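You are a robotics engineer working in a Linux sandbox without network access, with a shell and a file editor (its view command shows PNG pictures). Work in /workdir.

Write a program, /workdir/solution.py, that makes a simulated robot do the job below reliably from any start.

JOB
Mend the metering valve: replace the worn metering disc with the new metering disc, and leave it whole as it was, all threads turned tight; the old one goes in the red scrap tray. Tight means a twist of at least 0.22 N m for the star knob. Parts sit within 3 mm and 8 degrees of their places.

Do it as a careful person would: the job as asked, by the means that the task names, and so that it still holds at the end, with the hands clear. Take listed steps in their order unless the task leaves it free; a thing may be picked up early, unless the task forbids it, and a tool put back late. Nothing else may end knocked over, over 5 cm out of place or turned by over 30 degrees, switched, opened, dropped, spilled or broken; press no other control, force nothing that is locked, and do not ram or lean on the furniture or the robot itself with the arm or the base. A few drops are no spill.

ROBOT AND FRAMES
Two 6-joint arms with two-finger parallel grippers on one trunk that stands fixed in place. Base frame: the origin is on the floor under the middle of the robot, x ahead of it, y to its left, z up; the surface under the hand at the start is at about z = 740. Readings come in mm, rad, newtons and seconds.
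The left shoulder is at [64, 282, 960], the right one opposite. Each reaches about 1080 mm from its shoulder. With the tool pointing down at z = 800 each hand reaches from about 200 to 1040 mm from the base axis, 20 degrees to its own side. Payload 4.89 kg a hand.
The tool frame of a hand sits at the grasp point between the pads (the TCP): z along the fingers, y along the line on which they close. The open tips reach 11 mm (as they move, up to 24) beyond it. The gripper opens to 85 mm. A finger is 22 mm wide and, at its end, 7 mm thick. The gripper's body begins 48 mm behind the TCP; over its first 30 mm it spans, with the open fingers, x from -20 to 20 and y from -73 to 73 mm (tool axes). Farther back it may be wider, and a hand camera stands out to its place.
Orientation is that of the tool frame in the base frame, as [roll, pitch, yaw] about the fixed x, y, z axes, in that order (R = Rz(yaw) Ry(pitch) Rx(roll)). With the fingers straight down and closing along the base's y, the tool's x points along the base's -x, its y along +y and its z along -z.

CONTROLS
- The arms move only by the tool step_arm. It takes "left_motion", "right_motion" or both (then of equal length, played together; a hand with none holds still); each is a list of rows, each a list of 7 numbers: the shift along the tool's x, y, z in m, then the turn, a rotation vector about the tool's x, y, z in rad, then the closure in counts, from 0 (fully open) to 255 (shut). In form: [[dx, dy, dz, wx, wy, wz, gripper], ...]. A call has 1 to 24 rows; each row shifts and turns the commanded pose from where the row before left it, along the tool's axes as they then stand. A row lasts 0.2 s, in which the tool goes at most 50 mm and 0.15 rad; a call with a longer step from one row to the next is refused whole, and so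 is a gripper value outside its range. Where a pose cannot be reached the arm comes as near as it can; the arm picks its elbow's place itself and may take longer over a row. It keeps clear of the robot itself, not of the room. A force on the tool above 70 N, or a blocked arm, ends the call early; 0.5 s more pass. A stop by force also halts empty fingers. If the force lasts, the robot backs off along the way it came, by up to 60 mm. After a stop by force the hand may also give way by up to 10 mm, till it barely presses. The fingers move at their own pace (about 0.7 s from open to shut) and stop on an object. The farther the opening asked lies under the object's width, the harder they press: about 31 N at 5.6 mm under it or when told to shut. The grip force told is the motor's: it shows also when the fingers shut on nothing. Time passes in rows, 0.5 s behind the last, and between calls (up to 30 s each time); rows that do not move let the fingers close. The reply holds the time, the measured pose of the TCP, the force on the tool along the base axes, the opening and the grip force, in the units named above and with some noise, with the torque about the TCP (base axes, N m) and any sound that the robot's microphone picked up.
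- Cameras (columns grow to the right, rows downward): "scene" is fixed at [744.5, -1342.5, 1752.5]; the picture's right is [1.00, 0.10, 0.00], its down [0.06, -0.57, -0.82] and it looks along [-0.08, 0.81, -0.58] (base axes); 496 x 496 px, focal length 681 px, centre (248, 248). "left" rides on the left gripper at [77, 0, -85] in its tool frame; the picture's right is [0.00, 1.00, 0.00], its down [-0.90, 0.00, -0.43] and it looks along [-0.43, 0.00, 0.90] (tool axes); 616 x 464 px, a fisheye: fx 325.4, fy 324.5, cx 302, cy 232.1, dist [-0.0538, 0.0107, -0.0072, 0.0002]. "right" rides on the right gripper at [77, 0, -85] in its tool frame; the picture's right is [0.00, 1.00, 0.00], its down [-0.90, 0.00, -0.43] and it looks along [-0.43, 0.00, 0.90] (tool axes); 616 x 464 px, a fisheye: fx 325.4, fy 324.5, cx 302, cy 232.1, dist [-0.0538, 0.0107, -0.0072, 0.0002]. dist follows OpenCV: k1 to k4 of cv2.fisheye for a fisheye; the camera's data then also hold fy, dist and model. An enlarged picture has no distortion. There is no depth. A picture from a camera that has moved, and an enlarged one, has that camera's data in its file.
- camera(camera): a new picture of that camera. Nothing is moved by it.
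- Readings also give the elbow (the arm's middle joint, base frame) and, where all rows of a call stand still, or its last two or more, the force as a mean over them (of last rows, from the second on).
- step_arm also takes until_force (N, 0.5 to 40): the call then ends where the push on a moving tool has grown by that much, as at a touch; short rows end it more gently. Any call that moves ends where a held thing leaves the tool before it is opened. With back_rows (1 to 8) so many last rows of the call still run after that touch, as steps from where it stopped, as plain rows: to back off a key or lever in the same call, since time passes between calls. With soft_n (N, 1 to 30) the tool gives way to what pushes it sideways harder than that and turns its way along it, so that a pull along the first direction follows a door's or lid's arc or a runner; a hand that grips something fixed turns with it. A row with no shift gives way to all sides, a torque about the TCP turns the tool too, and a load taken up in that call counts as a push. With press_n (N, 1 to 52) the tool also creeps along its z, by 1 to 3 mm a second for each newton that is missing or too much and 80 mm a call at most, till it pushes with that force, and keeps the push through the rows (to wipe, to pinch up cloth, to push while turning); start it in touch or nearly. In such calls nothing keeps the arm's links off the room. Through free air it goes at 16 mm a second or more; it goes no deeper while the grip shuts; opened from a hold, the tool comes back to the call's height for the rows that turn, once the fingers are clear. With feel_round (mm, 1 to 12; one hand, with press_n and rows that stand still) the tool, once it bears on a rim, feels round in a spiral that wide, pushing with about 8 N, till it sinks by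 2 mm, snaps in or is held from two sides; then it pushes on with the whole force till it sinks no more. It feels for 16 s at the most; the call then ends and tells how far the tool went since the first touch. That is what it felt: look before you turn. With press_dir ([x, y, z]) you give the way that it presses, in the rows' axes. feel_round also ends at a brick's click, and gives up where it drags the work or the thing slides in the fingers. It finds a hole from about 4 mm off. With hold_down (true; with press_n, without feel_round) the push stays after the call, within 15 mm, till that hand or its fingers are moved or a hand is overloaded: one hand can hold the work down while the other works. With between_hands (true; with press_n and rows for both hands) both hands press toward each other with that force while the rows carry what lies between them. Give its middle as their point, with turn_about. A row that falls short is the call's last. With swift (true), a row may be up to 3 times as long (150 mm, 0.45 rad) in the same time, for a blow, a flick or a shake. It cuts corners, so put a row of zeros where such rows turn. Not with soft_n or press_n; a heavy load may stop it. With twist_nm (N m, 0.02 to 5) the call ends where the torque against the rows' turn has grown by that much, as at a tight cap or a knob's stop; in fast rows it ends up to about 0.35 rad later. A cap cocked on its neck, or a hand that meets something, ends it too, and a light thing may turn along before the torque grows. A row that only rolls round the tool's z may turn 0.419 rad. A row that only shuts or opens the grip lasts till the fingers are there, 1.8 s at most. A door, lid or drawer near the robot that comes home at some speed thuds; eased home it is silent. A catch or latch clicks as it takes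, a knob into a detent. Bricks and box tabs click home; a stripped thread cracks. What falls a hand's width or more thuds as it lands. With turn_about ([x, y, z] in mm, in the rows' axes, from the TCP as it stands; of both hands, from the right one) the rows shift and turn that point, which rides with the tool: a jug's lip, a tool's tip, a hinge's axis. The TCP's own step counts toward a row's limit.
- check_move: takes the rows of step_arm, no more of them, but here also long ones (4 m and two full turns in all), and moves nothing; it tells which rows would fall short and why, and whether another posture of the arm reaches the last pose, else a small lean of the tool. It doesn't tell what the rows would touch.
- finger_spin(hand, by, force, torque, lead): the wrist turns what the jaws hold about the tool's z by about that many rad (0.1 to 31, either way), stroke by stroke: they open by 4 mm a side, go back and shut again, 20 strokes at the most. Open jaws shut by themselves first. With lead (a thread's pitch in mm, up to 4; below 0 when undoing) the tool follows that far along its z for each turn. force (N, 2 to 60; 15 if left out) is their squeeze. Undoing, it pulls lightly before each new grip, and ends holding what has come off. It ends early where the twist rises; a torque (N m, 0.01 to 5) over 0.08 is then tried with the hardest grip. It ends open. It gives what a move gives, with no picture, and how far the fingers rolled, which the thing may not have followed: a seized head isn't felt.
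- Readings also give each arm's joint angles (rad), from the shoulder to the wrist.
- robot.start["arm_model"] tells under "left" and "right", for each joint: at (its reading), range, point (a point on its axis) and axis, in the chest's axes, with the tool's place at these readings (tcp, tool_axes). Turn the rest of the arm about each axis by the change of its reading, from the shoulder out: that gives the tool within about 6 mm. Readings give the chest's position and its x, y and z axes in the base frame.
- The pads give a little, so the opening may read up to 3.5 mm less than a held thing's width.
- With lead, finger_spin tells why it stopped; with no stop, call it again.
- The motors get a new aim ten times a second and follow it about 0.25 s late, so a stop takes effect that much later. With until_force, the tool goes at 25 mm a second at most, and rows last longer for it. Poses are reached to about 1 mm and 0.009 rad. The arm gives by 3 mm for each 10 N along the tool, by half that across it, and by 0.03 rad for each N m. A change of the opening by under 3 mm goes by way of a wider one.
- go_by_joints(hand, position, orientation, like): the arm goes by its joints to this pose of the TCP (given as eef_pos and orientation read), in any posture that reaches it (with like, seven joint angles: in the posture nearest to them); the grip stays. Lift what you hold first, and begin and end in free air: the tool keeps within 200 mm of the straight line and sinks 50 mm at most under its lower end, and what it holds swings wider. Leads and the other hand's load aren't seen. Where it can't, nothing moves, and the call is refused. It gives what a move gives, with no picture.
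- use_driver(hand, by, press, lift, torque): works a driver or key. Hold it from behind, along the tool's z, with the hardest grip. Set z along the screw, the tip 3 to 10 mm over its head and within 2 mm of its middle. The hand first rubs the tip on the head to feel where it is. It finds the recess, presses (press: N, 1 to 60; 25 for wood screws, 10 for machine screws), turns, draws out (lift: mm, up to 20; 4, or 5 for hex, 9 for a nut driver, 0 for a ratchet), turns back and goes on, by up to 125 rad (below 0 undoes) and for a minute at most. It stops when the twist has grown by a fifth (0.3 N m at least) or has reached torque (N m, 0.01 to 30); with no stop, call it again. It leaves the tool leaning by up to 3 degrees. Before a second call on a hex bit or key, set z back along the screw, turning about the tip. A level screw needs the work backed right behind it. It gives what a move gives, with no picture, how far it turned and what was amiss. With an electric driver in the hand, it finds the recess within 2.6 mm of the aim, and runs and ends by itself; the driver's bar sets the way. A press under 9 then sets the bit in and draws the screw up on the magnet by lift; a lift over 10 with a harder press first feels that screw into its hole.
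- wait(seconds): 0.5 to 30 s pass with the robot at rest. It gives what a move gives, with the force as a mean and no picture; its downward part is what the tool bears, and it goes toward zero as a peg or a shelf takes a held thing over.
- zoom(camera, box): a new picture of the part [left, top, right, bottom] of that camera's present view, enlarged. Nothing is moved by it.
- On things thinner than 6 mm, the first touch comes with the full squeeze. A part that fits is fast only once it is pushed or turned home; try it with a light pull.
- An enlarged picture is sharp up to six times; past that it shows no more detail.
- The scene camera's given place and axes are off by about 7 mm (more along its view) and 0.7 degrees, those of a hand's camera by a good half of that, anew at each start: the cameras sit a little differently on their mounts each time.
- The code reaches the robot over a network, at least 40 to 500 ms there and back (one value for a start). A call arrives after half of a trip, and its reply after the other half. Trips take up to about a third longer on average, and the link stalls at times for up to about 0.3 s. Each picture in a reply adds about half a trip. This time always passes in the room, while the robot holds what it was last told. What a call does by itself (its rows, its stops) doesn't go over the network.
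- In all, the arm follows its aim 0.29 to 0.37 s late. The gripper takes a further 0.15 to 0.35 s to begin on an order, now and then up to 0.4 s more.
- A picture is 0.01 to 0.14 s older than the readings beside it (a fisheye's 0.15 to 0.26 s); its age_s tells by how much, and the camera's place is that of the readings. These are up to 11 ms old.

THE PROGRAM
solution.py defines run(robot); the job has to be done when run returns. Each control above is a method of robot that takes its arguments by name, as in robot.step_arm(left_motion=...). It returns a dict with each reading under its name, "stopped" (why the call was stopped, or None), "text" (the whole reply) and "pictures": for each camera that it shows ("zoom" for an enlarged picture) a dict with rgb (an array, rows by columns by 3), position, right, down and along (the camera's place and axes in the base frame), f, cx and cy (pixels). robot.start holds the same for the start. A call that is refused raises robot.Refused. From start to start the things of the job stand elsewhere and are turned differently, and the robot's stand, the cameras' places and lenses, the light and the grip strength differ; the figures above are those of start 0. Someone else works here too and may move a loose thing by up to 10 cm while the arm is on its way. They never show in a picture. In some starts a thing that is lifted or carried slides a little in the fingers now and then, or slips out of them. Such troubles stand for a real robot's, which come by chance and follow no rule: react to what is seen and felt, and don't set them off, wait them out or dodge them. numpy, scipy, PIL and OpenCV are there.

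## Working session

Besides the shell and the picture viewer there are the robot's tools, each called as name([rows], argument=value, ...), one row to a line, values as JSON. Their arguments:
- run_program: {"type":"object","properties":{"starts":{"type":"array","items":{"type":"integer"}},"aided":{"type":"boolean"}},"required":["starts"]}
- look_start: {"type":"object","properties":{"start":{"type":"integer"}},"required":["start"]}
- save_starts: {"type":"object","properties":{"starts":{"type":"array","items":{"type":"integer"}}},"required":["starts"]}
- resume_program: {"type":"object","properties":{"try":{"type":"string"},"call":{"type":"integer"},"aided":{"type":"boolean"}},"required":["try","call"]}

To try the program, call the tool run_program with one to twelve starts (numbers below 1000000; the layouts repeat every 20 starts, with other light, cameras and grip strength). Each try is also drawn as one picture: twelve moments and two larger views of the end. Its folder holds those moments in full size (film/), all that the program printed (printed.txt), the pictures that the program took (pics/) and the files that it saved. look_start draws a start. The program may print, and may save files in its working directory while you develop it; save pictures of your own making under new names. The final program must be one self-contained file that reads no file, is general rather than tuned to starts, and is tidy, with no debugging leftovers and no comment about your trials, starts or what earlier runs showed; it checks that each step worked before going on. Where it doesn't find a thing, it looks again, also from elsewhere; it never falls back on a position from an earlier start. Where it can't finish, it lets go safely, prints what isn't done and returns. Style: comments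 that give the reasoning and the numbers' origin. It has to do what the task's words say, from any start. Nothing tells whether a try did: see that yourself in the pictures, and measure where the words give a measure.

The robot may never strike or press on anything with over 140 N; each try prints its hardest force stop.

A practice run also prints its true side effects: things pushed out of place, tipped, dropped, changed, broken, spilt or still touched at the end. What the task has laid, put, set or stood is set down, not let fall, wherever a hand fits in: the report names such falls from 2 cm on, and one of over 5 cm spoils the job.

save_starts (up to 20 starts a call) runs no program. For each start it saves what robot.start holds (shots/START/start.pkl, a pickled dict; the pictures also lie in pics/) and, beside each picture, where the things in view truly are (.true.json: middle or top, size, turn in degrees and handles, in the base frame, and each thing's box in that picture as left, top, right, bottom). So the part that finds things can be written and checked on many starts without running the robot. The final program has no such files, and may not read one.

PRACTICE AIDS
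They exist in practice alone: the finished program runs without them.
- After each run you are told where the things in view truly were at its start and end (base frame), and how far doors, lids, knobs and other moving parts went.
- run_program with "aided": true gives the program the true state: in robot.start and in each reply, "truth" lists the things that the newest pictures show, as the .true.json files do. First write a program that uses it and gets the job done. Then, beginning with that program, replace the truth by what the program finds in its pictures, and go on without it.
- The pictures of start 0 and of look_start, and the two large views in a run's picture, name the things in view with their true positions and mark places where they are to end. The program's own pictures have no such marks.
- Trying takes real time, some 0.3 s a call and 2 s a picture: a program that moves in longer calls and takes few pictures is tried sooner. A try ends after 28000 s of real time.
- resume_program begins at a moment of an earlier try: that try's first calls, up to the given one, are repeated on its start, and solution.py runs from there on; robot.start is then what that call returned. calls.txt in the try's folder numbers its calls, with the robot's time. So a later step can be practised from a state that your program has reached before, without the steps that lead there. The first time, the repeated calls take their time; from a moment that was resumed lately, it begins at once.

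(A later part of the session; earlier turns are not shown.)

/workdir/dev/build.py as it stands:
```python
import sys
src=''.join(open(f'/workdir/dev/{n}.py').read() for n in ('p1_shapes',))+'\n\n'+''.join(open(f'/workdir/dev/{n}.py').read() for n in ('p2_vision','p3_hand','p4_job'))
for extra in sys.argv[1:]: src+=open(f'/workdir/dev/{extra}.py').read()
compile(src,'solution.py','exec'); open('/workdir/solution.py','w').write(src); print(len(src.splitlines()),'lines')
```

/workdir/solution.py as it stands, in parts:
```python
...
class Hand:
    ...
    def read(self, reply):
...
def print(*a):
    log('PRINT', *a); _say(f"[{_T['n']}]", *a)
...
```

```bash
cd /workdir && for s in 108 112 119; do echo == $s; n=$(grep -n "FORCED DROP" runs/036_start$s/log.txt | tail -1 | cut -d: -f1); sed -n "$((n-4)),$((n+4))p" runs/036_start$s/log.txt | cut -c1-260; done; cat tmp/slips.py
```

```text
== 108
[233  478.5] < grip hold [0.4,0.2,38.7] axis [-0.002,0.002,-1.0] grip 28 tool tilt 0
[233  478.5] > put_on_stud
[233  478.5] > lift
[234  480.0]     r  4r c255 {'until_force': 15} p[434.5,23.5,791.9] q6 0.13 w27.7 f[-0.4,-0.5,-0.6] tq[-0.02,0.01,-0.02] 
[235  480.0] FORCED DROP new metering disc row 7 of 16
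[236  484.1]     r 16r c136  p[601.4,79.7,891.0] q6 -0.23 w40.0 f[0.3,0.2,-0.3] tq[-0.02,0.0,0.02]  heard: thud
[237  486.3]     r  4r c255  p[601.3,79.7,891.0] q6 -0.23 w0.2 f[-0.1,0.1,0.0] tq[-0.01,-0.02,-0.01] 
[237  486.3] PRINT The new metering disc slipped out of the fingers; trying again.
[237  486.3] > get_clear
== 112
[348  722.2] < grip hold [-0.3,0.2,31.1] axis [0.002,0.001,-1.0] grip 44 tool tilt 0
[348  722.2] > put_on_stud
[348  722.2] > lift
[349  723.8]     r  4r c255 {'until_force': 15} p[591.3,-50.4,786.2] q6 -0.37 w44.1 f[0.5,0.3,-0.4] tq[-0.02,-0.02,0.01] 
[350  723.8] FORCED DROP valve cover row 6 of 14
[351  727.5]     r 14r c87  p[636.1,113.7,882.7] q6 -0.20 w56.5 f[0.3,0.3,-0.1] tq[-0.05,0.03,-0.02]  heard: thud
[352  730.0]     r  4r c255  p[636.1,113.7,882.8] q6 -0.20 w0.1 f[0.1,-0.1,0.0] tq[0.05,0.01,0.04] 
[352  730.0] PRINT The valve cover slipped out of the fingers; trying again.
[352  730.0] > get_clear
== 119
[ 67  158.8]     r  2r c255  p[600.6,7.0,851.6] q6 2.62 w38.9 f[1.2,-2.7,1.1] tq[-0.08,0.02,0.0] 
[ 68  162.5]     r 14r c255  p[600.8,6.8,852.4] q6 -2.63 w38.9 f[-0.4,1.3,2.0] tq[-0.03,0.03,-0.02] 
[ 69  164.2]     r  4r c255 {'until_force': 5} p[600.4,6.8,857.9] q6 -2.62 w38.9 f[0.7,0.0,-0.6] tq[0.01,-0.01,0.01] 
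[ 70  166.1]     r  5r c255 {'until_force': 15} p[599.9,6.8,876.2] q6 -2.62 w38.9 f[-0.1,-0.1,-0.1] tq[0.0,-0.03,0.01] 
[ 71  166.1] FORCED DROP star knob row 3 of 12
[ 72  169.8]     r 12r c102  p[567.9,146.1,806.9] q6 -2.43 w51.6 f[0.1,0.4,0.2] tq[-0.03,0.02,0.0]  heard: thud
[ 73  172.1]     r  4r c255  p[567.9,146.0,806.9] q6 -2.43 w0.0 f[0.0,-0.1,0.0] tq[-0.03,-0.03,-0.02] 
[ 73  172.1] PRINT The star knob slipped out of the fingers; trying again.
[ 73  172.1] > get_clear
import glob,re,numpy as np,collections
rows=[]
for f in sorted(glob.glob('runs/0[12]*/log.txt')):
    L=open(f).read().split('\n'); run=f.split('/')[1]
    for i,l in enumerate(L):
        m=re.search(r'PRINT The (.*) slipped out',l)
        if not m: continue
        part=m.group(1); forced=any('FORCED DROP' in x for x in L[max(0,i-4):i])
        ps=[re.search(r' p\[([^\]]*)\]',x) for x in L[max(0,i-12):i]]; ps=[np.array(eval(p.group(1))) for p in ps if p]
        if not ps: continue
        step=[x for x in L[:i] if re.search(r'> (lay_aside|discard|put_on_stud|fasten)',x)]
        t=None
        for x in L[i:i+40]:
            if part in x and 'true c' in x and 'fit_' in x: t=x; break
        if not t: rows.append((run,part,forced,None,None,None,None)); continue
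        c=np.array(eval(re.search(r'true c (\[[^\]]*\])',t).group(1))); tilt=re.search(r'true c.*tilt (\S+)',t).group(1)
        rows.append((run,part,forced,step[-1].split('> ')[1] if step else '',ps[-1][2]-740,np.hypot(*(c-ps[-1])[:2]),c[2],tilt))
for forced in (False,True):
    for part in sorted({r[1] for r in rows}):
        R=[r for r in rows if r[1]==part and r[2]==forced and r[4] is not None and (not forced or r[0]>='017')]
        print('forced' if forced else 'natural',part,len(R),'floor',sum(r[6]<700 for r in R),'dist',sorted(int(r[5]) for r in R)[-14:])
        if not forced: print('    ',[(r[0][:3]+r[0][9:],r[3][:3],int(r[4]),int(r[5]),r[7]) for r in R])
```

```bash
cd /workdir && python dev/build.py && cp solution.py tmp/clean_037.py && diff tmp/clean_031.py solution.py; awk 'length>100' solution.py | wc -l; grep -nE "truth|open\(|pickle|import os|FORCED|start [0-9]|trial" solution.py; python - <<'EOF'
import ast,re
src=open('/workdir/solution.py').read(); t=ast.parse(src)
names=[n.name for n in ast.walk(t) if isinstance(n,(ast.FunctionDef,ast.ClassDef))]+[x.id for n in t.body if isinstance(n,ast.Assign) for y in n.targets for x in ast.walk(y) if isinstance(x,ast.Name)]
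print('unused:',[n for n in names if len(re.findall(r'\b'+n+r'\b',src))<2])
EOF
```

```text
1569 lines
575a576,584
> def unrest(thing, frame, others):
>     """How far it floats over all, or sinks into what is firm. It may overlap a loose part, which
>     it may have pushed from where that was last seen."""
>     skin = placed(frame, thing.skin)
>     firm = {other: at for other, at in others.items()
>             if not other.grips or norm((at - others[VALVE])[:2, 3]) < 5}
>     return max(clearance(others, skin), -clearance(firm, skin), 0)
> 
> 
586,588c595,596
<             # It neither floats nor sinks in, as far as a view tells: to 3 % of the distance.
<             doubt = 0.03 * norm(views[0].camera[:3, 3] - frame[:3, 3])
<             score /= 1 + (clearance(others, placed(frame, thing.skin)) / doubt) ** 4
---
>             doubt = 0.03 * norm(views[0].camera[:3, 3] - frame[:3, 3])  # of a view's distances
>             score /= 1 + (unrest(thing, frame, others) / doubt) ** 4
765c773
<         self.asked_opening = self.told_opening = OPEN
---
>         self.asked_opening = self.told_opening = self.shut_from = OPEN
818c826
<         self.asked_opening = 0
---
>         self.shut_from, self.asked_opening = self.asked_opening, 0
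820a829,832
>     def release(self):
>         """With their next move the fingers open as wide as they were before they shut."""
>         self.hold, self.asked_opening = None, self.asked_opening or self.shut_from
> 
906a919
> HEAD_START = 2 * DEG  # the knob is tight a little short of whole turns, so it is set on ahead
1202c1215
<         for _ in range(ATTEMPTS):
---
>         for attempt in range(ATTEMPTS):
1208c1221,1222
<                 if isinstance(mishap, Blocked):
---
>                 # Trouble that goes on may come from other things not being where they were.
>                 if isinstance(mishap, Blocked) or (mishap and attempt % 4 == 0):
1323,1325c1337
<         hand.hold = None
<         if hand.asked_opening == 0 and hand.opening > 3:
<             hand.asked_opening = hand.opening + SPARE_WIDTH
---
>         hand.release()
1409,1410c1421,1422
<             frame = pose(hand.stud_offset) @ self.valve @ standing(UP * height, spin)
<             return frame @ inv(hand.hold.pose)
---
>             on_stud = standing(UP * height, spin - HEAD_START * (part is KNOB))
>             return pose(hand.stud_offset) @ self.valve @ on_stud @ inv(hand.hold.pose)
1496,1498c1508,1509
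<         hand = self.hand
<         hold, hand.hold = hand.hold, None
<         hand.asked_opening = hold.grip.width + SPARE_WIDTH
---
>         hand, hold = self.hand, self.hand.hold
>         hand.release()
0
unused: []
```

run_program(starts=[203,204,205,206,207,208,209,210,211,212])

```text
start 203: the program ran to its end; ended at 578 s after 275 calls; force stops 0; side effects: none; picture: runs/037_start203/film.png
truly, at the start (base frame, mm): new metering disc middle [561.0, 165.0, 756.0], turned 145.0 degrees; valve cover middle [488.0, 30.0, 804.0], turned -90.0 degrees; star knob middle [480.0, 30.0, 827.0], turned -90.0 degrees; scrap top [505.0, -174.0, 744.0], turned -95.0 degrees; red scrap tray middle [505.0, -174.0, 751.0], turned -95.0 degrees; valve leaflet middle [758.0, -5.0, 873.0], turned -84.0 degrees; door lever middle [972.0, 561.0, 1021.0], turned to -0.0 degrees (shut 0.0, open 40.0); address label middle [531.0, -460.0, 815.0], turned -90.0 degrees
truly, at the end (base frame, mm): new metering disc middle [480.0, 30.0, 792.0], turned 136.0 degrees; valve cover middle [487.0, 30.0, 804.0], turned -91.0 degrees; star knob middle [480.0, 30.0, 827.0], turned -89.0 degrees; worn metering disc middle [506.0, -173.0, 760.0], turned -90.0 degrees; scrap top [505.0, -174.0, 744.0], turned -95.0 degrees; address label middle [531.0, -460.0, 815.0], turned -90.0 degrees; brown mailer left inner wall middle [390.0, -561.0, 741.0], turned to 0.0 degrees (shut 90.0, open 0.0); brown mailer left wall top middle [390.0, -595.0, 741.0], turned to 0.0 degrees (shut 90.0, open 0.0); brown mailer left outer wall middle [390.0, -630.0, 741.0], turned to -0.0 degrees (shut 90.0, open 0.0); brown mailer left back ear middle [477.0, -640.0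, 741.0], turned to 0.0 degrees (shut 90.0, open 0.0); label feeder middle [576.0, -460.0, 777.0], turned -90.0 degrees; brown mailer left front ear middle [303.0, -640.0, 741.0], turned to -0.0 degrees (shut 90.0, open 0.0); brown mailer left lid wing middle [565.0, -650.0, 741.0], turned to 0.0 degrees (shut 90.0, open 0.0); brown mailer middle [390.0, -750.0, 741.0], turned -90.0 degrees; brown mailer back wall middle [478.0, -750.0, 741.0], turned to -0.0 degrees (shut 90.0, open 0.0); brown mailer front wall middle [302.0, -750.0, 741.0], turned to 0.0 degrees (shut 90.0, open 0.0)
truly, parts that move: door lever turns from 0 (shut) to 40 (open) degrees: -0 at the start, -0 to -0 on the way, -0 at the end; brown mailer left inner wall turns from 90 (shut) to 0 (open) degrees: 0 at the start, 0 to 0 on the way, 0 at the end; brown mailer left wall top turns from 90 (shut) to 0 (open) degrees: 0 at the start, 0 to 0 on the way, 0 at the end; brown mailer left outer wall turns from 90 (shut) to 0 (open) degrees: -0 at the start, -0 to -0 on the way, -0 at the end; brown mailer left back ear turns from 90 (shut) to 0 (open) degrees: 0 at the start, 0 to 0 on the way, 0 at the end; brown mailer left front ear turns from 90 (shut) to 0 (open) degrees: -0 at the start, -0 to -0 on the way, -0 at the end; brown mailer left lid wing turns from 90 (shut) to 0 (open) degrees: 0 at the start, 0 to 0 on the way, 0 at the end; brown mailer back wall turns from 90 (shut) to 0 (open) degrees: -0 at the start, -0 to -0 on the way, -0 at the end
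The new disc is in, the valve is closed and the worn disc is in the scrap tray.

start 204: the program ran to its end; ended at 642 s after 274 calls; force stops 0; side effects: none; picture: runs/037_start204/film.png
truly, at the start (base frame, mm): new metering disc middle [427.0, 166.0, 756.0], turned 132.0 degrees; valve cover middle [488.0, 30.0, 804.0], turned -90.0 degrees; star knob middle [480.0, 30.0, 827.0], turned -90.0 degrees; scrap top [424.0, -164.0, 744.0], turned -96.0 degrees; address label middle [531.0, -460.0, 815.0], turned -90.0 degrees; label feeder middle [576.0, -460.0, 777.0], turned -90.0 degrees; valve leaflet middle [771.0, -16.0, 873.0], turned -87.0 degrees; red scrap tray middle [424.0, -164.0, 751.0], turned -96.0 degrees
truly, at the end (base frame, mm): new metering disc middle [480.0, 30.0, 792.0], turned 137.0 degrees; valve cover middle [487.0, 30.0, 804.0], turned -90.0 degrees; star knob middle [480.0, 30.0, 827.0], turned -88.0 degrees; worn metering disc middle [421.0, -164.0, 760.0], turned -90.0 degrees; scrap top [424.0, -164.0, 744.0], turned -96.0 degrees; address label middle [531.0, -460.0, 815.0], turned -90.0 degrees; brown mailer left inner wall middle [390.0, -561.0, 741.0], turned to 0.0 degrees (shut 90.0, open 0.0); brown mailer left wall top middle [390.0, -595.0, 741.0], turned to 0.0 degrees (shut 90.0, open 0.0); brown mailer left outer wall middle [390.0, -630.0, 741.0], turned to -0.0 degrees (shut 90.0, open 0.0); brown mailer left back ear middle [477.0, -640.0, 741.0], turned to 0.0 degrees (shut 90.0, open 0.0); label feeder middle [576.0, -460.0, 777.0], turned -90.0 degrees; brown mailer left front ear middle [303.0, -640.0, 741.0], turned to -0.0 degrees (shut 90.0, open 0.0); brown mailer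 left lid wing middle [565.0, -650.0, 741.0], turned to 0.0 degrees (shut 90.0, open 0.0); brown mailer middle [390.0, -750.0, 741.0], turned -90.0 degrees; brown mailer back wall middle [478.0, -750.0, 741.0], turned to -0.0 degrees (shut 90.0, open 0.0); brown mailer front wall middle [302.0, -750.0, 741.0], turned to 0.0 degrees (shut 90.0, open 0.0)
truly, parts that move: brown mailer left inner wall turns from 90 (shut) to 0 (open) degrees: 0 at the start, 0 to 0 on the way, 0 at the end; brown mailer left wall top turns from 90 (shut) to 0 (open) degrees: 0 at the start, 0 to 0 on the way, 0 at the end; brown mailer left outer wall turns from 90 (shut) to 0 (open) degrees: -0 at the start, -0 to -0 on the way, -0 at the end; brown mailer left back ear turns from 90 (shut) to 0 (open) degrees: 0 at the start, 0 to 0 on the way, 0 at the end; brown mailer left front ear turns from 90 (shut) to 0 (open) degrees: -0 at the start, -0 to -0 on the way, -0 at the end; brown mailer left lid wing turns from 90 (shut) to 0 (open) degrees: 0 at the start, 0 to 0 on the way, 0 at the end; brown mailer back wall turns from 90 (shut) to 0 (open) degrees: -0 at the start, -0 to -0 on the way, -0 at the end; brown mailer front wall turns from 90 (shut) to 0 (open) degrees: 0 at the start, 0 to 0 on the way, 0 at the end
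The new disc is in, the valve is closed and the worn disc is in the scrap tray.

start 205: the program ran to its end; ended at 547 s after 272 calls; force stops 0; side effects: none; picture: runs/037_start205/film.png
truly, at the start (base frame, mm): new metering disc middle [374.0, 206.0, 756.0], turned -107.0 degrees; valve cover middle [488.0, 30.0, 804.0], turned -90.0 degrees; star knob middle [480.0, 30.0, 827.0], turned -90.0 degrees; scrap top [414.0, -177.0, 744.0], turned -57.0 degrees; address label middle [531.0, -460.0, 815.0], turned -90.0 degrees; label feeder middle [576.0, -460.0, 777.0], turned -90.0 degrees; red scrap tray middle [414.0, -177.0, 751.0], turned -57.0 degrees; valve leaflet middle [737.0, 37.0, 873.0], turned -75.0 degrees
truly, at the end (base frame, mm): new metering disc middle [480.0, 30.0, 792.0], turned -88.0 degrees; valve cover middle [487.0, 30.0, 804.0], turned -90.0 degrees; star knob middle [480.0, 30.0, 827.0], turned -87.0 degrees; worn metering disc middle [415.0, -178.0, 760.0], turned -90.0 degrees; scrap top [414.0, -177.0, 744.0], turned -57.0 degrees; address label middle [531.0, -460.0, 815.0], turned -90.0 degrees; brown mailer left inner wall middle [390.0, -561.0, 741.0], turned to 0.0 degrees (shut 90.0, open 0.0); brown mailer left wall top middle [390.0, -595.0, 741.0], turned to 0.0 degrees (shut 90.0, open 0.0); brown mailer left outer wall middle [390.0, -630.0, 741.0], turned to -0.0 degrees (shut 90.0, open 0.0); brown mailer left back ear middle [477.0, -640.0, 741.0], turned to 0.0 degrees (shut 90.0, open 0.0); label feeder middle [576.0, -460.0, 777.0], turned -90.0 degrees; brown mailer left front ear middle [303.0, -640.0, 741.0], turned to -0.0 degrees (shut 90.0, open 0.0); brown mailer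 left lid wing middle [565.0, -650.0, 741.0], turned to 0.0 degrees (shut 90.0, open 0.0); brown mailer middle [390.0, -750.0, 741.0], turned -90.0 degrees; brown mailer back wall middle [478.0, -750.0, 741.0], turned to -0.0 degrees (shut 90.0, open 0.0); brown mailer front wall middle [302.0, -750.0, 741.0], turned to 0.0 degrees (shut 90.0, open 0.0)
truly, parts that move: brown mailer left inner wall turns from 90 (shut) to 0 (open) degrees: 0 at the start, 0 to 0 on the way, 0 at the end; brown mailer left wall top turns from 90 (shut) to 0 (open) degrees: 0 at the start, 0 to 0 on the way, 0 at the end; brown mailer left outer wall turns from 90 (shut) to 0 (open) degrees: -0 at the start, -0 to -0 on the way, -0 at the end; brown mailer left back ear turns from 90 (shut) to 0 (open) degrees: 0 at the start, 0 to 0 on the way, 0 at the end; brown mailer left front ear turns from 90 (shut) to 0 (open) degrees: -0 at the start, -0 to -0 on the way, -0 at the end; brown mailer left lid wing turns from 90 (shut) to 0 (open) degrees: 0 at the start, 0 to 0 on the way, 0 at the end; brown mailer back wall turns from 90 (shut) to 0 (open) degrees: -0 at the start, -0 to -0 on the way, -0 at the end; brown mailer front wall turns from 90 (shut) to 0 (open) degrees: 0 at the start, 0 to 0 on the way, 0 at the end
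The new disc is in, the valve is closed and the worn disc is in the scrap tray.

start 206: the program ran to its end; ended at 538 s after 272 calls; force stops 0; side effects: none; picture: runs/037_start206/film.png
truly, at the start (base frame, mm): new metering disc middle [618.0, 138.0, 756.0], turned 52.0 degrees; valve cover middle [488.0, 30.0, 804.0], turned -90.0 degrees; star knob middle [480.0, 30.0, 827.0], turned -90.0 degrees; scrap top [408.0, -117.0, 744.0], turned -108.0 degrees; address label middle [531.0, -460.0, 815.0], turned -90.0 degrees; label feeder middle [576.0, -460.0, 777.0], turned -90.0 degrees; valve leaflet middle [781.0, 53.0, 873.0], turned -91.0 degrees; red scrap tray middle [408.0, -117.0, 751.0], turned -108.0 degrees
truly, at the end (base frame, mm): new metering disc middle [480.0, 30.0, 792.0], turned 46.0 degrees; valve cover middle [488.0, 30.0, 804.0], turned -90.0 degrees; star knob middle [480.0, 30.0, 827.0], turned -87.0 degrees; worn metering disc middle [407.0, -117.0, 760.0], turned -90.0 degrees; scrap top [408.0, -117.0, 744.0], turned -108.0 degrees; address label middle [531.0, -460.0, 815.0], turned -90.0 degrees; brown mailer left inner wall middle [390.0, -561.0, 741.0], turned to 0.0 degrees (shut 90.0, open 0.0); brown mailer left wall top middle [390.0, -595.0, 741.0], turned to 0.0 degrees (shut 90.0, open 0.0); brown mailer left outer wall middle [390.0, -630.0, 741.0], turned to -0.0 degrees (shut 90.0, open 0.0); brown mailer left back ear middle [477.0, -640.0, 741.0], turned to 0.0 degrees (shut 90.0, open 0.0); label feeder middle [576.0, -460.0, 777.0], turned -90.0 degrees; brown mailer left front ear middle [303.0, -640.0, 741.0], turned to -0.0 degrees (shut 90.0, open 0.0); brown mailer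 left lid wing middle [565.0, -650.0, 741.0], turned to 0.0 degrees (shut 90.0, open 0.0); brown mailer middle [390.0, -750.0, 741.0], turned -90.0 degrees; brown mailer back wall middle [478.0, -750.0, 741.0], turned to -0.0 degrees (shut 90.0, open 0.0); brown mailer front wall middle [302.0, -750.0, 741.0], turned to 0.0 degrees (shut 90.0, open 0.0)
truly, parts that move: brown mailer left inner wall turns from 90 (shut) to 0 (open) degrees: 0 at the start, 0 to 0 on the way, 0 at the end; brown mailer left wall top turns from 90 (shut) to 0 (open) degrees: 0 at the start, 0 to 0 on the way, 0 at the end; brown mailer left outer wall turns from 90 (shut) to 0 (open) degrees: -0 at the start, -0 to -0 on the way, -0 at the end; brown mailer left back ear turns from 90 (shut) to 0 (open) degrees: 0 at the start, 0 to 0 on the way, 0 at the end; brown mailer left front ear turns from 90 (shut) to 0 (open) degrees: -0 at the start, -0 to -0 on the way, -0 at the end; brown mailer left lid wing turns from 90 (shut) to 0 (open) degrees: 0 at the start, 0 to 0 on the way, 0 at the end; brown mailer back wall turns from 90 (shut) to 0 (open) degrees: -0 at the start, -0 to -0 on the way, -0 at the end; brown mailer front wall turns from 90 (shut) to 0 (open) degrees: 0 at the start, 0 to 0 on the way, 0 at the end
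The new disc is in, the valve is closed and the worn disc is in the scrap tray.

start 207: the program ran to its end; ended at 589 s after 292 calls; force stops 0; side effects: none; picture: runs/037_start207/film.png
truly, at the start (base frame, mm): new metering disc middle [531.0, 181.0, 756.0], turned -135.0 degrees; valve cover middle [438.0, -20.0, 804.0], turned -90.0 degrees; star knob middle [430.0, -20.0, 827.0], turned -90.0 degrees; scrap top [452.0, -193.0, 744.0], turned -67.0 degrees; valve leaflet middle [679.0, -112.0, 873.0], turned -82.0 degrees; red scrap tray middle [452.0, -193.0, 751.0], turned -67.0 degrees; address label middle [481.0, -510.0, 815.0], turned -90.0 degrees; label feeder middle [526.0, -510.0, 777.0], turned -90.0 degrees
truly, at the end (base frame, mm): new metering disc middle [430.0, -20.0, 792.0], turned -134.0 degrees; valve cover middle [438.0, -20.0, 804.0], turned -90.0 degrees; star knob middle [430.0, -20.0, 827.0], turned 35.0 degrees; worn metering disc middle [453.0, -192.0, 760.0], turned -90.0 degrees; scrap top [452.0, -193.0, 744.0], turned -67.0 degrees; address label middle [481.0, -510.0, 815.0], turned -90.0 degrees; label feeder middle [526.0, -510.0, 777.0], turned -90.0 degrees; brown mailer left inner wall middle [340.0, -611.0, 741.0], turned to 0.0 degrees (shut 90.0, open 0.0); brown mailer left wall top middle [340.0, -645.0, 741.0], turned to 0.0 degrees (shut 90.0, open 0.0); brown mailer left back ear middle [427.0, -690.0, 741.0], turned to 0.0 degrees (shut 90.0, open 0.0); brown mailer left outer wall middle [340.0, -680.0, 741.0], turned to -0.0 degrees (shut 90.0, open 0.0); brown mailer left lid wing middle [515.0, -700.0, 741.0], turned to 0.0 degrees (shut 90.0, open 0.0); brown mailer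 left front ear middle [253.0, -690.0, 741.0], turned to -0.0 degrees (shut 90.0, open 0.0); brown mailer back wall middle [428.0, -800.0, 741.0], turned to -0.0 degrees (shut 90.0, open 0.0); brown mailer middle [340.0, -800.0, 741.0], turned -90.0 degrees; brown mailer lid middle [514.0, -800.0, 741.0], turned to -0.0 degrees (shut 90.0, open 0.0)
truly, parts that move: brown mailer left inner wall turns from 90 (shut) to 0 (open) degrees: 0 at the start, 0 to 0 on the way, 0 at the end; brown mailer left wall top turns from 90 (shut) to 0 (open) degrees: 0 at the start, 0 to 0 on the way, 0 at the end; brown mailer left back ear turns from 90 (shut) to 0 (open) degrees: 0 at the start, 0 to 0 on the way, 0 at the end; brown mailer left outer wall turns from 90 (shut) to 0 (open) degrees: -0 at the start, -0 to -0 on the way, -0 at the end; brown mailer left lid wing turns from 90 (shut) to 0 (open) degrees: 0 at the start, 0 to 0 on the way, 0 at the end; brown mailer back wall turns from 90 (shut) to 0 (open) degrees: -0 at the start, -0 to -0 on the way, -0 at the end; brown mailer lid turns from 90 (shut) to 0 (open) degrees: -0 at the start, -0 to -0 on the way, -0 at the end; brown mailer left front ear turns from 90 (shut) to 0 (open) degrees: -0 at the start, -0 to -0 on the way, -0 at the end
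The new metering disc is no longer where it was; trying again.
The new disc is in, the valve is closed and the worn disc is in the scrap tray.

start 208: the program ran to its end; ended at 601 s after 274 calls; force stops 0; side effects: none; picture: runs/037_start208/film.png
truly, at the start (base frame, mm): new metering disc middle [434.0, 22.0, 756.0], turned 28.0 degrees; valve cover middle [606.0, 83.0, 804.0], turned -45.0 degrees; star knob middle [601.0, 78.0, 827.0], turned -45.0 degrees; scrap top [643.0, -113.0, 744.0], turned -11.0 degrees; valve leaflet middle [809.0, 262.0, 873.0], turned -42.0 degrees; red scrap tray middle [643.0, -113.0, 751.0], turned -11.0 degrees
truly, at the end (base frame, mm): new metering disc middle [601.0, 78.0, 792.0], turned 46.0 degrees; valve cover middle [607.0, 83.0, 804.0], turned -45.0 degrees; star knob middle [601.0, 78.0, 827.0], turned 18.0 degrees; worn metering disc middle [642.0, -113.0, 760.0], turned -45.0 degrees; scrap top [643.0, -113.0, 744.0], turned -11.0 degrees
truly, parts that move: door lever turns from 0 (shut) to 40 (open) degrees: -0 at the start, -0 to -0 on the way, -0 at the end; brown mailer left inner wall turns from 90 (shut) to 0 (open) degrees: 0 at the start, 0 to 0 on the way, 0 at the end
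The new disc is in, the valve is closed and the worn disc is in the scrap tray.

start 209: the program ran to its end; ended at 541 s after 275 calls; force stops 0; side effects: none; picture: runs/037_start209/film.png
truly, at the start (base frame, mm): new metering disc middle [409.0, 118.0, 756.0], turned 139.0 degrees; valve cover middle [606.0, 83.0, 804.0], turned -45.0 degrees; star knob middle [601.0, 78.0, 827.0], turned -45.0 degrees; scrap top [720.0, -70.0, 744.0], turned -41.0 degrees; valve leaflet middle [757.0, 328.0, 873.0], turned -34.0 degrees; red scrap tray middle [720.0, -70.0, 751.0], turned -41.0 degrees
truly, at the end (base frame, mm): new metering disc middle [601.0, 77.0, 792.0], turned 136.0 degrees; valve cover middle [606.0, 83.0, 804.0], turned -45.0 degrees; star knob middle [601.0, 78.0, 827.0], turned 19.0 degrees; worn metering disc middle [721.0, -71.0, 760.0], turned -45.0 degrees; scrap top [720.0, -70.0, 744.0], turned -41.0 degrees; door lever middle [573.0, 801.0, 1021.0], turned to -0.0 degrees (shut 0.0, open 40.0)
truly, parts that move: door lever turns from 0 (shut) to 40 (open) degrees: -0 at the start, -0 to -0 on the way, -0 at the end; brown mailer left inner wall turns from 90 (shut) to 0 (open) degrees: 0 at the start, 0 to 0 on the way, 0 at the end; brown mailer left wall top turns from 90 (shut) to 0 (open) degrees: 0 at the start, 0 to 0 on the way, 0 at the end
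The new disc is in, the valve is closed and the worn disc is in the scrap tray.

start 210: the program ran to its end; ended at 610 s after 273 calls; force stops 0; side effects: none; picture: runs/037_start210/film.png
truly, at the start (base frame, mm): new metering disc middle [613.0, 182.0, 756.0], turned 111.0 degrees; valve cover middle [488.0, 30.0, 804.0], turned -90.0 degrees; star knob middle [480.0, 30.0, 827.0], turned -90.0 degrees; scrap top [400.0, -172.0, 744.0], turned -94.0 degrees; valve leaflet middle [694.0, -100.0, 873.0], turned -93.0 degrees; address label middle [531.0, -460.0, 815.0], turned -90.0 degrees; label feeder middle [576.0, -460.0, 777.0], turned -90.0 degrees; door lever middle [972.0, 561.0, 1021.0], turned to -0.0 degrees (shut 0.0, open 40.0); red scrap tray middle [400.0, -172.0, 751.0], turned -94.0 degrees
truly, at the end (base frame, mm): new metering disc middle [480.0, 30.0, 792.0], turned 89.0 degrees; valve cover middle [488.0, 30.0, 804.0], turned -90.0 degrees; star knob middle [480.0, 30.0, 827.0], turned -90.0 degrees; worn metering disc middle [400.0, -171.0, 760.0], turned -90.0 degrees; scrap top [400.0, -172.0, 744.0], turned -94.0 degrees; address label middle [531.0, -460.0, 815.0], turned -90.0 degrees; brown mailer left inner wall middle [390.0, -561.0, 741.0], turned to 0.0 degrees (shut 90.0, open 0.0); brown mailer left wall top middle [390.0, -595.0, 741.0], turned to 0.0 degrees (shut 90.0, open 0.0); brown mailer left outer wall middle [390.0, -630.0, 741.0], turned to -0.0 degrees (shut 90.0, open 0.0); brown mailer left back ear middle [477.0, -640.0, 741.0], turned to 0.0 degrees (shut 90.0, open 0.0); label feeder middle [576.0, -460.0, 777.0], turned -90.0 degrees; brown mailer left front ear middle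 [303.0, -640.0, 741.0], turned to -0.0 degrees (shut 90.0, open 0.0); brown mailer left lid wing middle [565.0, -650.0, 741.0], turned to 0.0 degrees (shut 90.0, open 0.0); brown mailer middle [390.0, -750.0, 741.0], turned -90.0 degrees; brown mailer back wall middle [478.0, -750.0, 741.0], turned to -0.0 degrees (shut 90.0, open 0.0); brown mailer front wall middle [302.0, -750.0, 741.0], turned to 0.0 degrees (shut 90.0, open 0.0)
truly, parts that move: door lever turns from 0 (shut) to 40 (open) degrees: -0 at the start, -0 to -0 on the way, -0 at the end; brown mailer left inner wall turns from 90 (shut) to 0 (open) degrees: 0 at the start, 0 to 0 on the way, 0 at the end; brown mailer left wall top turns from 90 (shut) to 0 (open) degrees: 0 at the start, 0 to 0 on the way, 0 at the end; brown mailer left outer wall turns from 90 (shut) to 0 (open) degrees: -0 at the start, -0 to -0 on the way, -0 at the end; brown mailer left back ear turns from 90 (shut) to 0 (open) degrees: 0 at the start, 0 to 0 on the way, 0 at the end; brown mailer left front ear turns from 90 (shut) to 0 (open) degrees: -0 at the start, -0 to -0 on the way, -0 at the end; brown mailer left lid wing turns from 90 (shut) to 0 (open) degrees: 0 at the start, 0 to 0 on the way, 0 at the end; brown mailer back wall turns from 90 (shut) to 0 (open) degrees: -0 at the start, -0 to -0 on the way, -0 at the end
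The new disc is in, the valve is closed and the worn disc is in the scrap tray.

start 211: the program ran to its end; ended at 610 s after 275 calls; force stops 0; side effects: none; picture: runs/037_start211/film.png
truly, at the start (base frame, mm): new metering disc middle [585.0, 250.0, 756.0], turned 130.0 degrees; valve cover middle [606.0, 83.0, 804.0], turned -45.0 degrees; star knob middle [601.0, 78.0, 827.0], turned -45.0 degrees; scrap top [749.0, 1.0, 744.0], turned -16.0 degrees; valve leaflet middle [771.0, 299.0, 873.0], turned -51.0 degrees; door lever middle [573.0, 801.0, 1021.0], turned to -0.0 degrees (shut 0.0, open 40.0); red scrap tray middle [749.0, 1.0, 751.0], turned -16.0 degrees
truly, at the end (base frame, mm): new metering disc middle [601.0, 77.0, 792.0], turned 134.0 degrees; valve cover middle [606.0, 83.0, 804.0], turned -45.0 degrees; star knob middle [601.0, 78.0, 827.0], turned -44.0 degrees; worn metering disc middle [748.0, 1.0, 760.0], turned -45.0 degrees; scrap top [749.0, 1.0, 744.0], turned -16.0 degrees; door lever middle [573.0, 801.0, 1021.0], turned to -0.0 degrees (shut 0.0, open 40.0)
truly, parts that move: door lever turns from 0 (shut) to 40 (open) degrees: -0 at the start, -0 to -0 on the way, -0 at the end
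The new disc is in, the valve is closed and the worn disc is in the scrap tray.

start 212: the program ran to its end; ended at 657 s after 278 calls; force stops 0; side effects: none; picture: runs/037_start212/film.png
truly, at the start (base frame, mm): new metering disc middle [494.0, 83.0, 756.0], turned -30.0 degrees; valve cover middle [642.0, 118.0, 804.0], turned -45.0 degrees; star knob middle [636.0, 113.0, 827.0], turned -45.0 degrees; scrap top [824.0, 10.0, 744.0], turned -82.0 degrees; valve leaflet middle [701.0, 329.0, 873.0], turned -42.0 degrees; red scrap tray middle [824.0, 10.0, 751.0], turned -82.0 degrees
truly, at the end (base frame, mm): new metering disc middle [636.0, 113.0, 792.0], turned -44.0 degrees; valve cover middle [642.0, 118.0, 804.0], turned -45.0 degrees; star knob middle [636.0, 113.0, 827.0], turned -41.0 degrees; worn metering disc middle [824.0, 11.0, 760.0], turned -45.0 degrees; scrap top [824.0, 10.0, 744.0], turned -82.0 degrees; door lever middle [609.0, 837.0, 1021.0], turned to -0.0 degrees (shut 0.0, open 40.0)
truly, parts that move: door lever turns from 0 (shut) to 40 (open) degrees: -0 at the start, -0 to -0 on the way, -0 at the end; brown mailer left inner wall turns from 90 (shut) to 0 (open) degrees: 0 at the start, 0 to 0 on the way, 0 at the end; brown mailer left wall top turns from 90 (shut) to 0 (open) degrees: 0 at the start, 0 to 0 on the way, 0 at the end
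The new disc is in, the valve is closed and the worn disc is in the scrap tray.
```

```bash
cd /workdir && cmp solution.py tmp/clean_037.py && cmp solution.py runs/037_start212/solution.py && echo same; ls runs | tail -3
```

```text
same
037_start210
037_start211
037_start212
```

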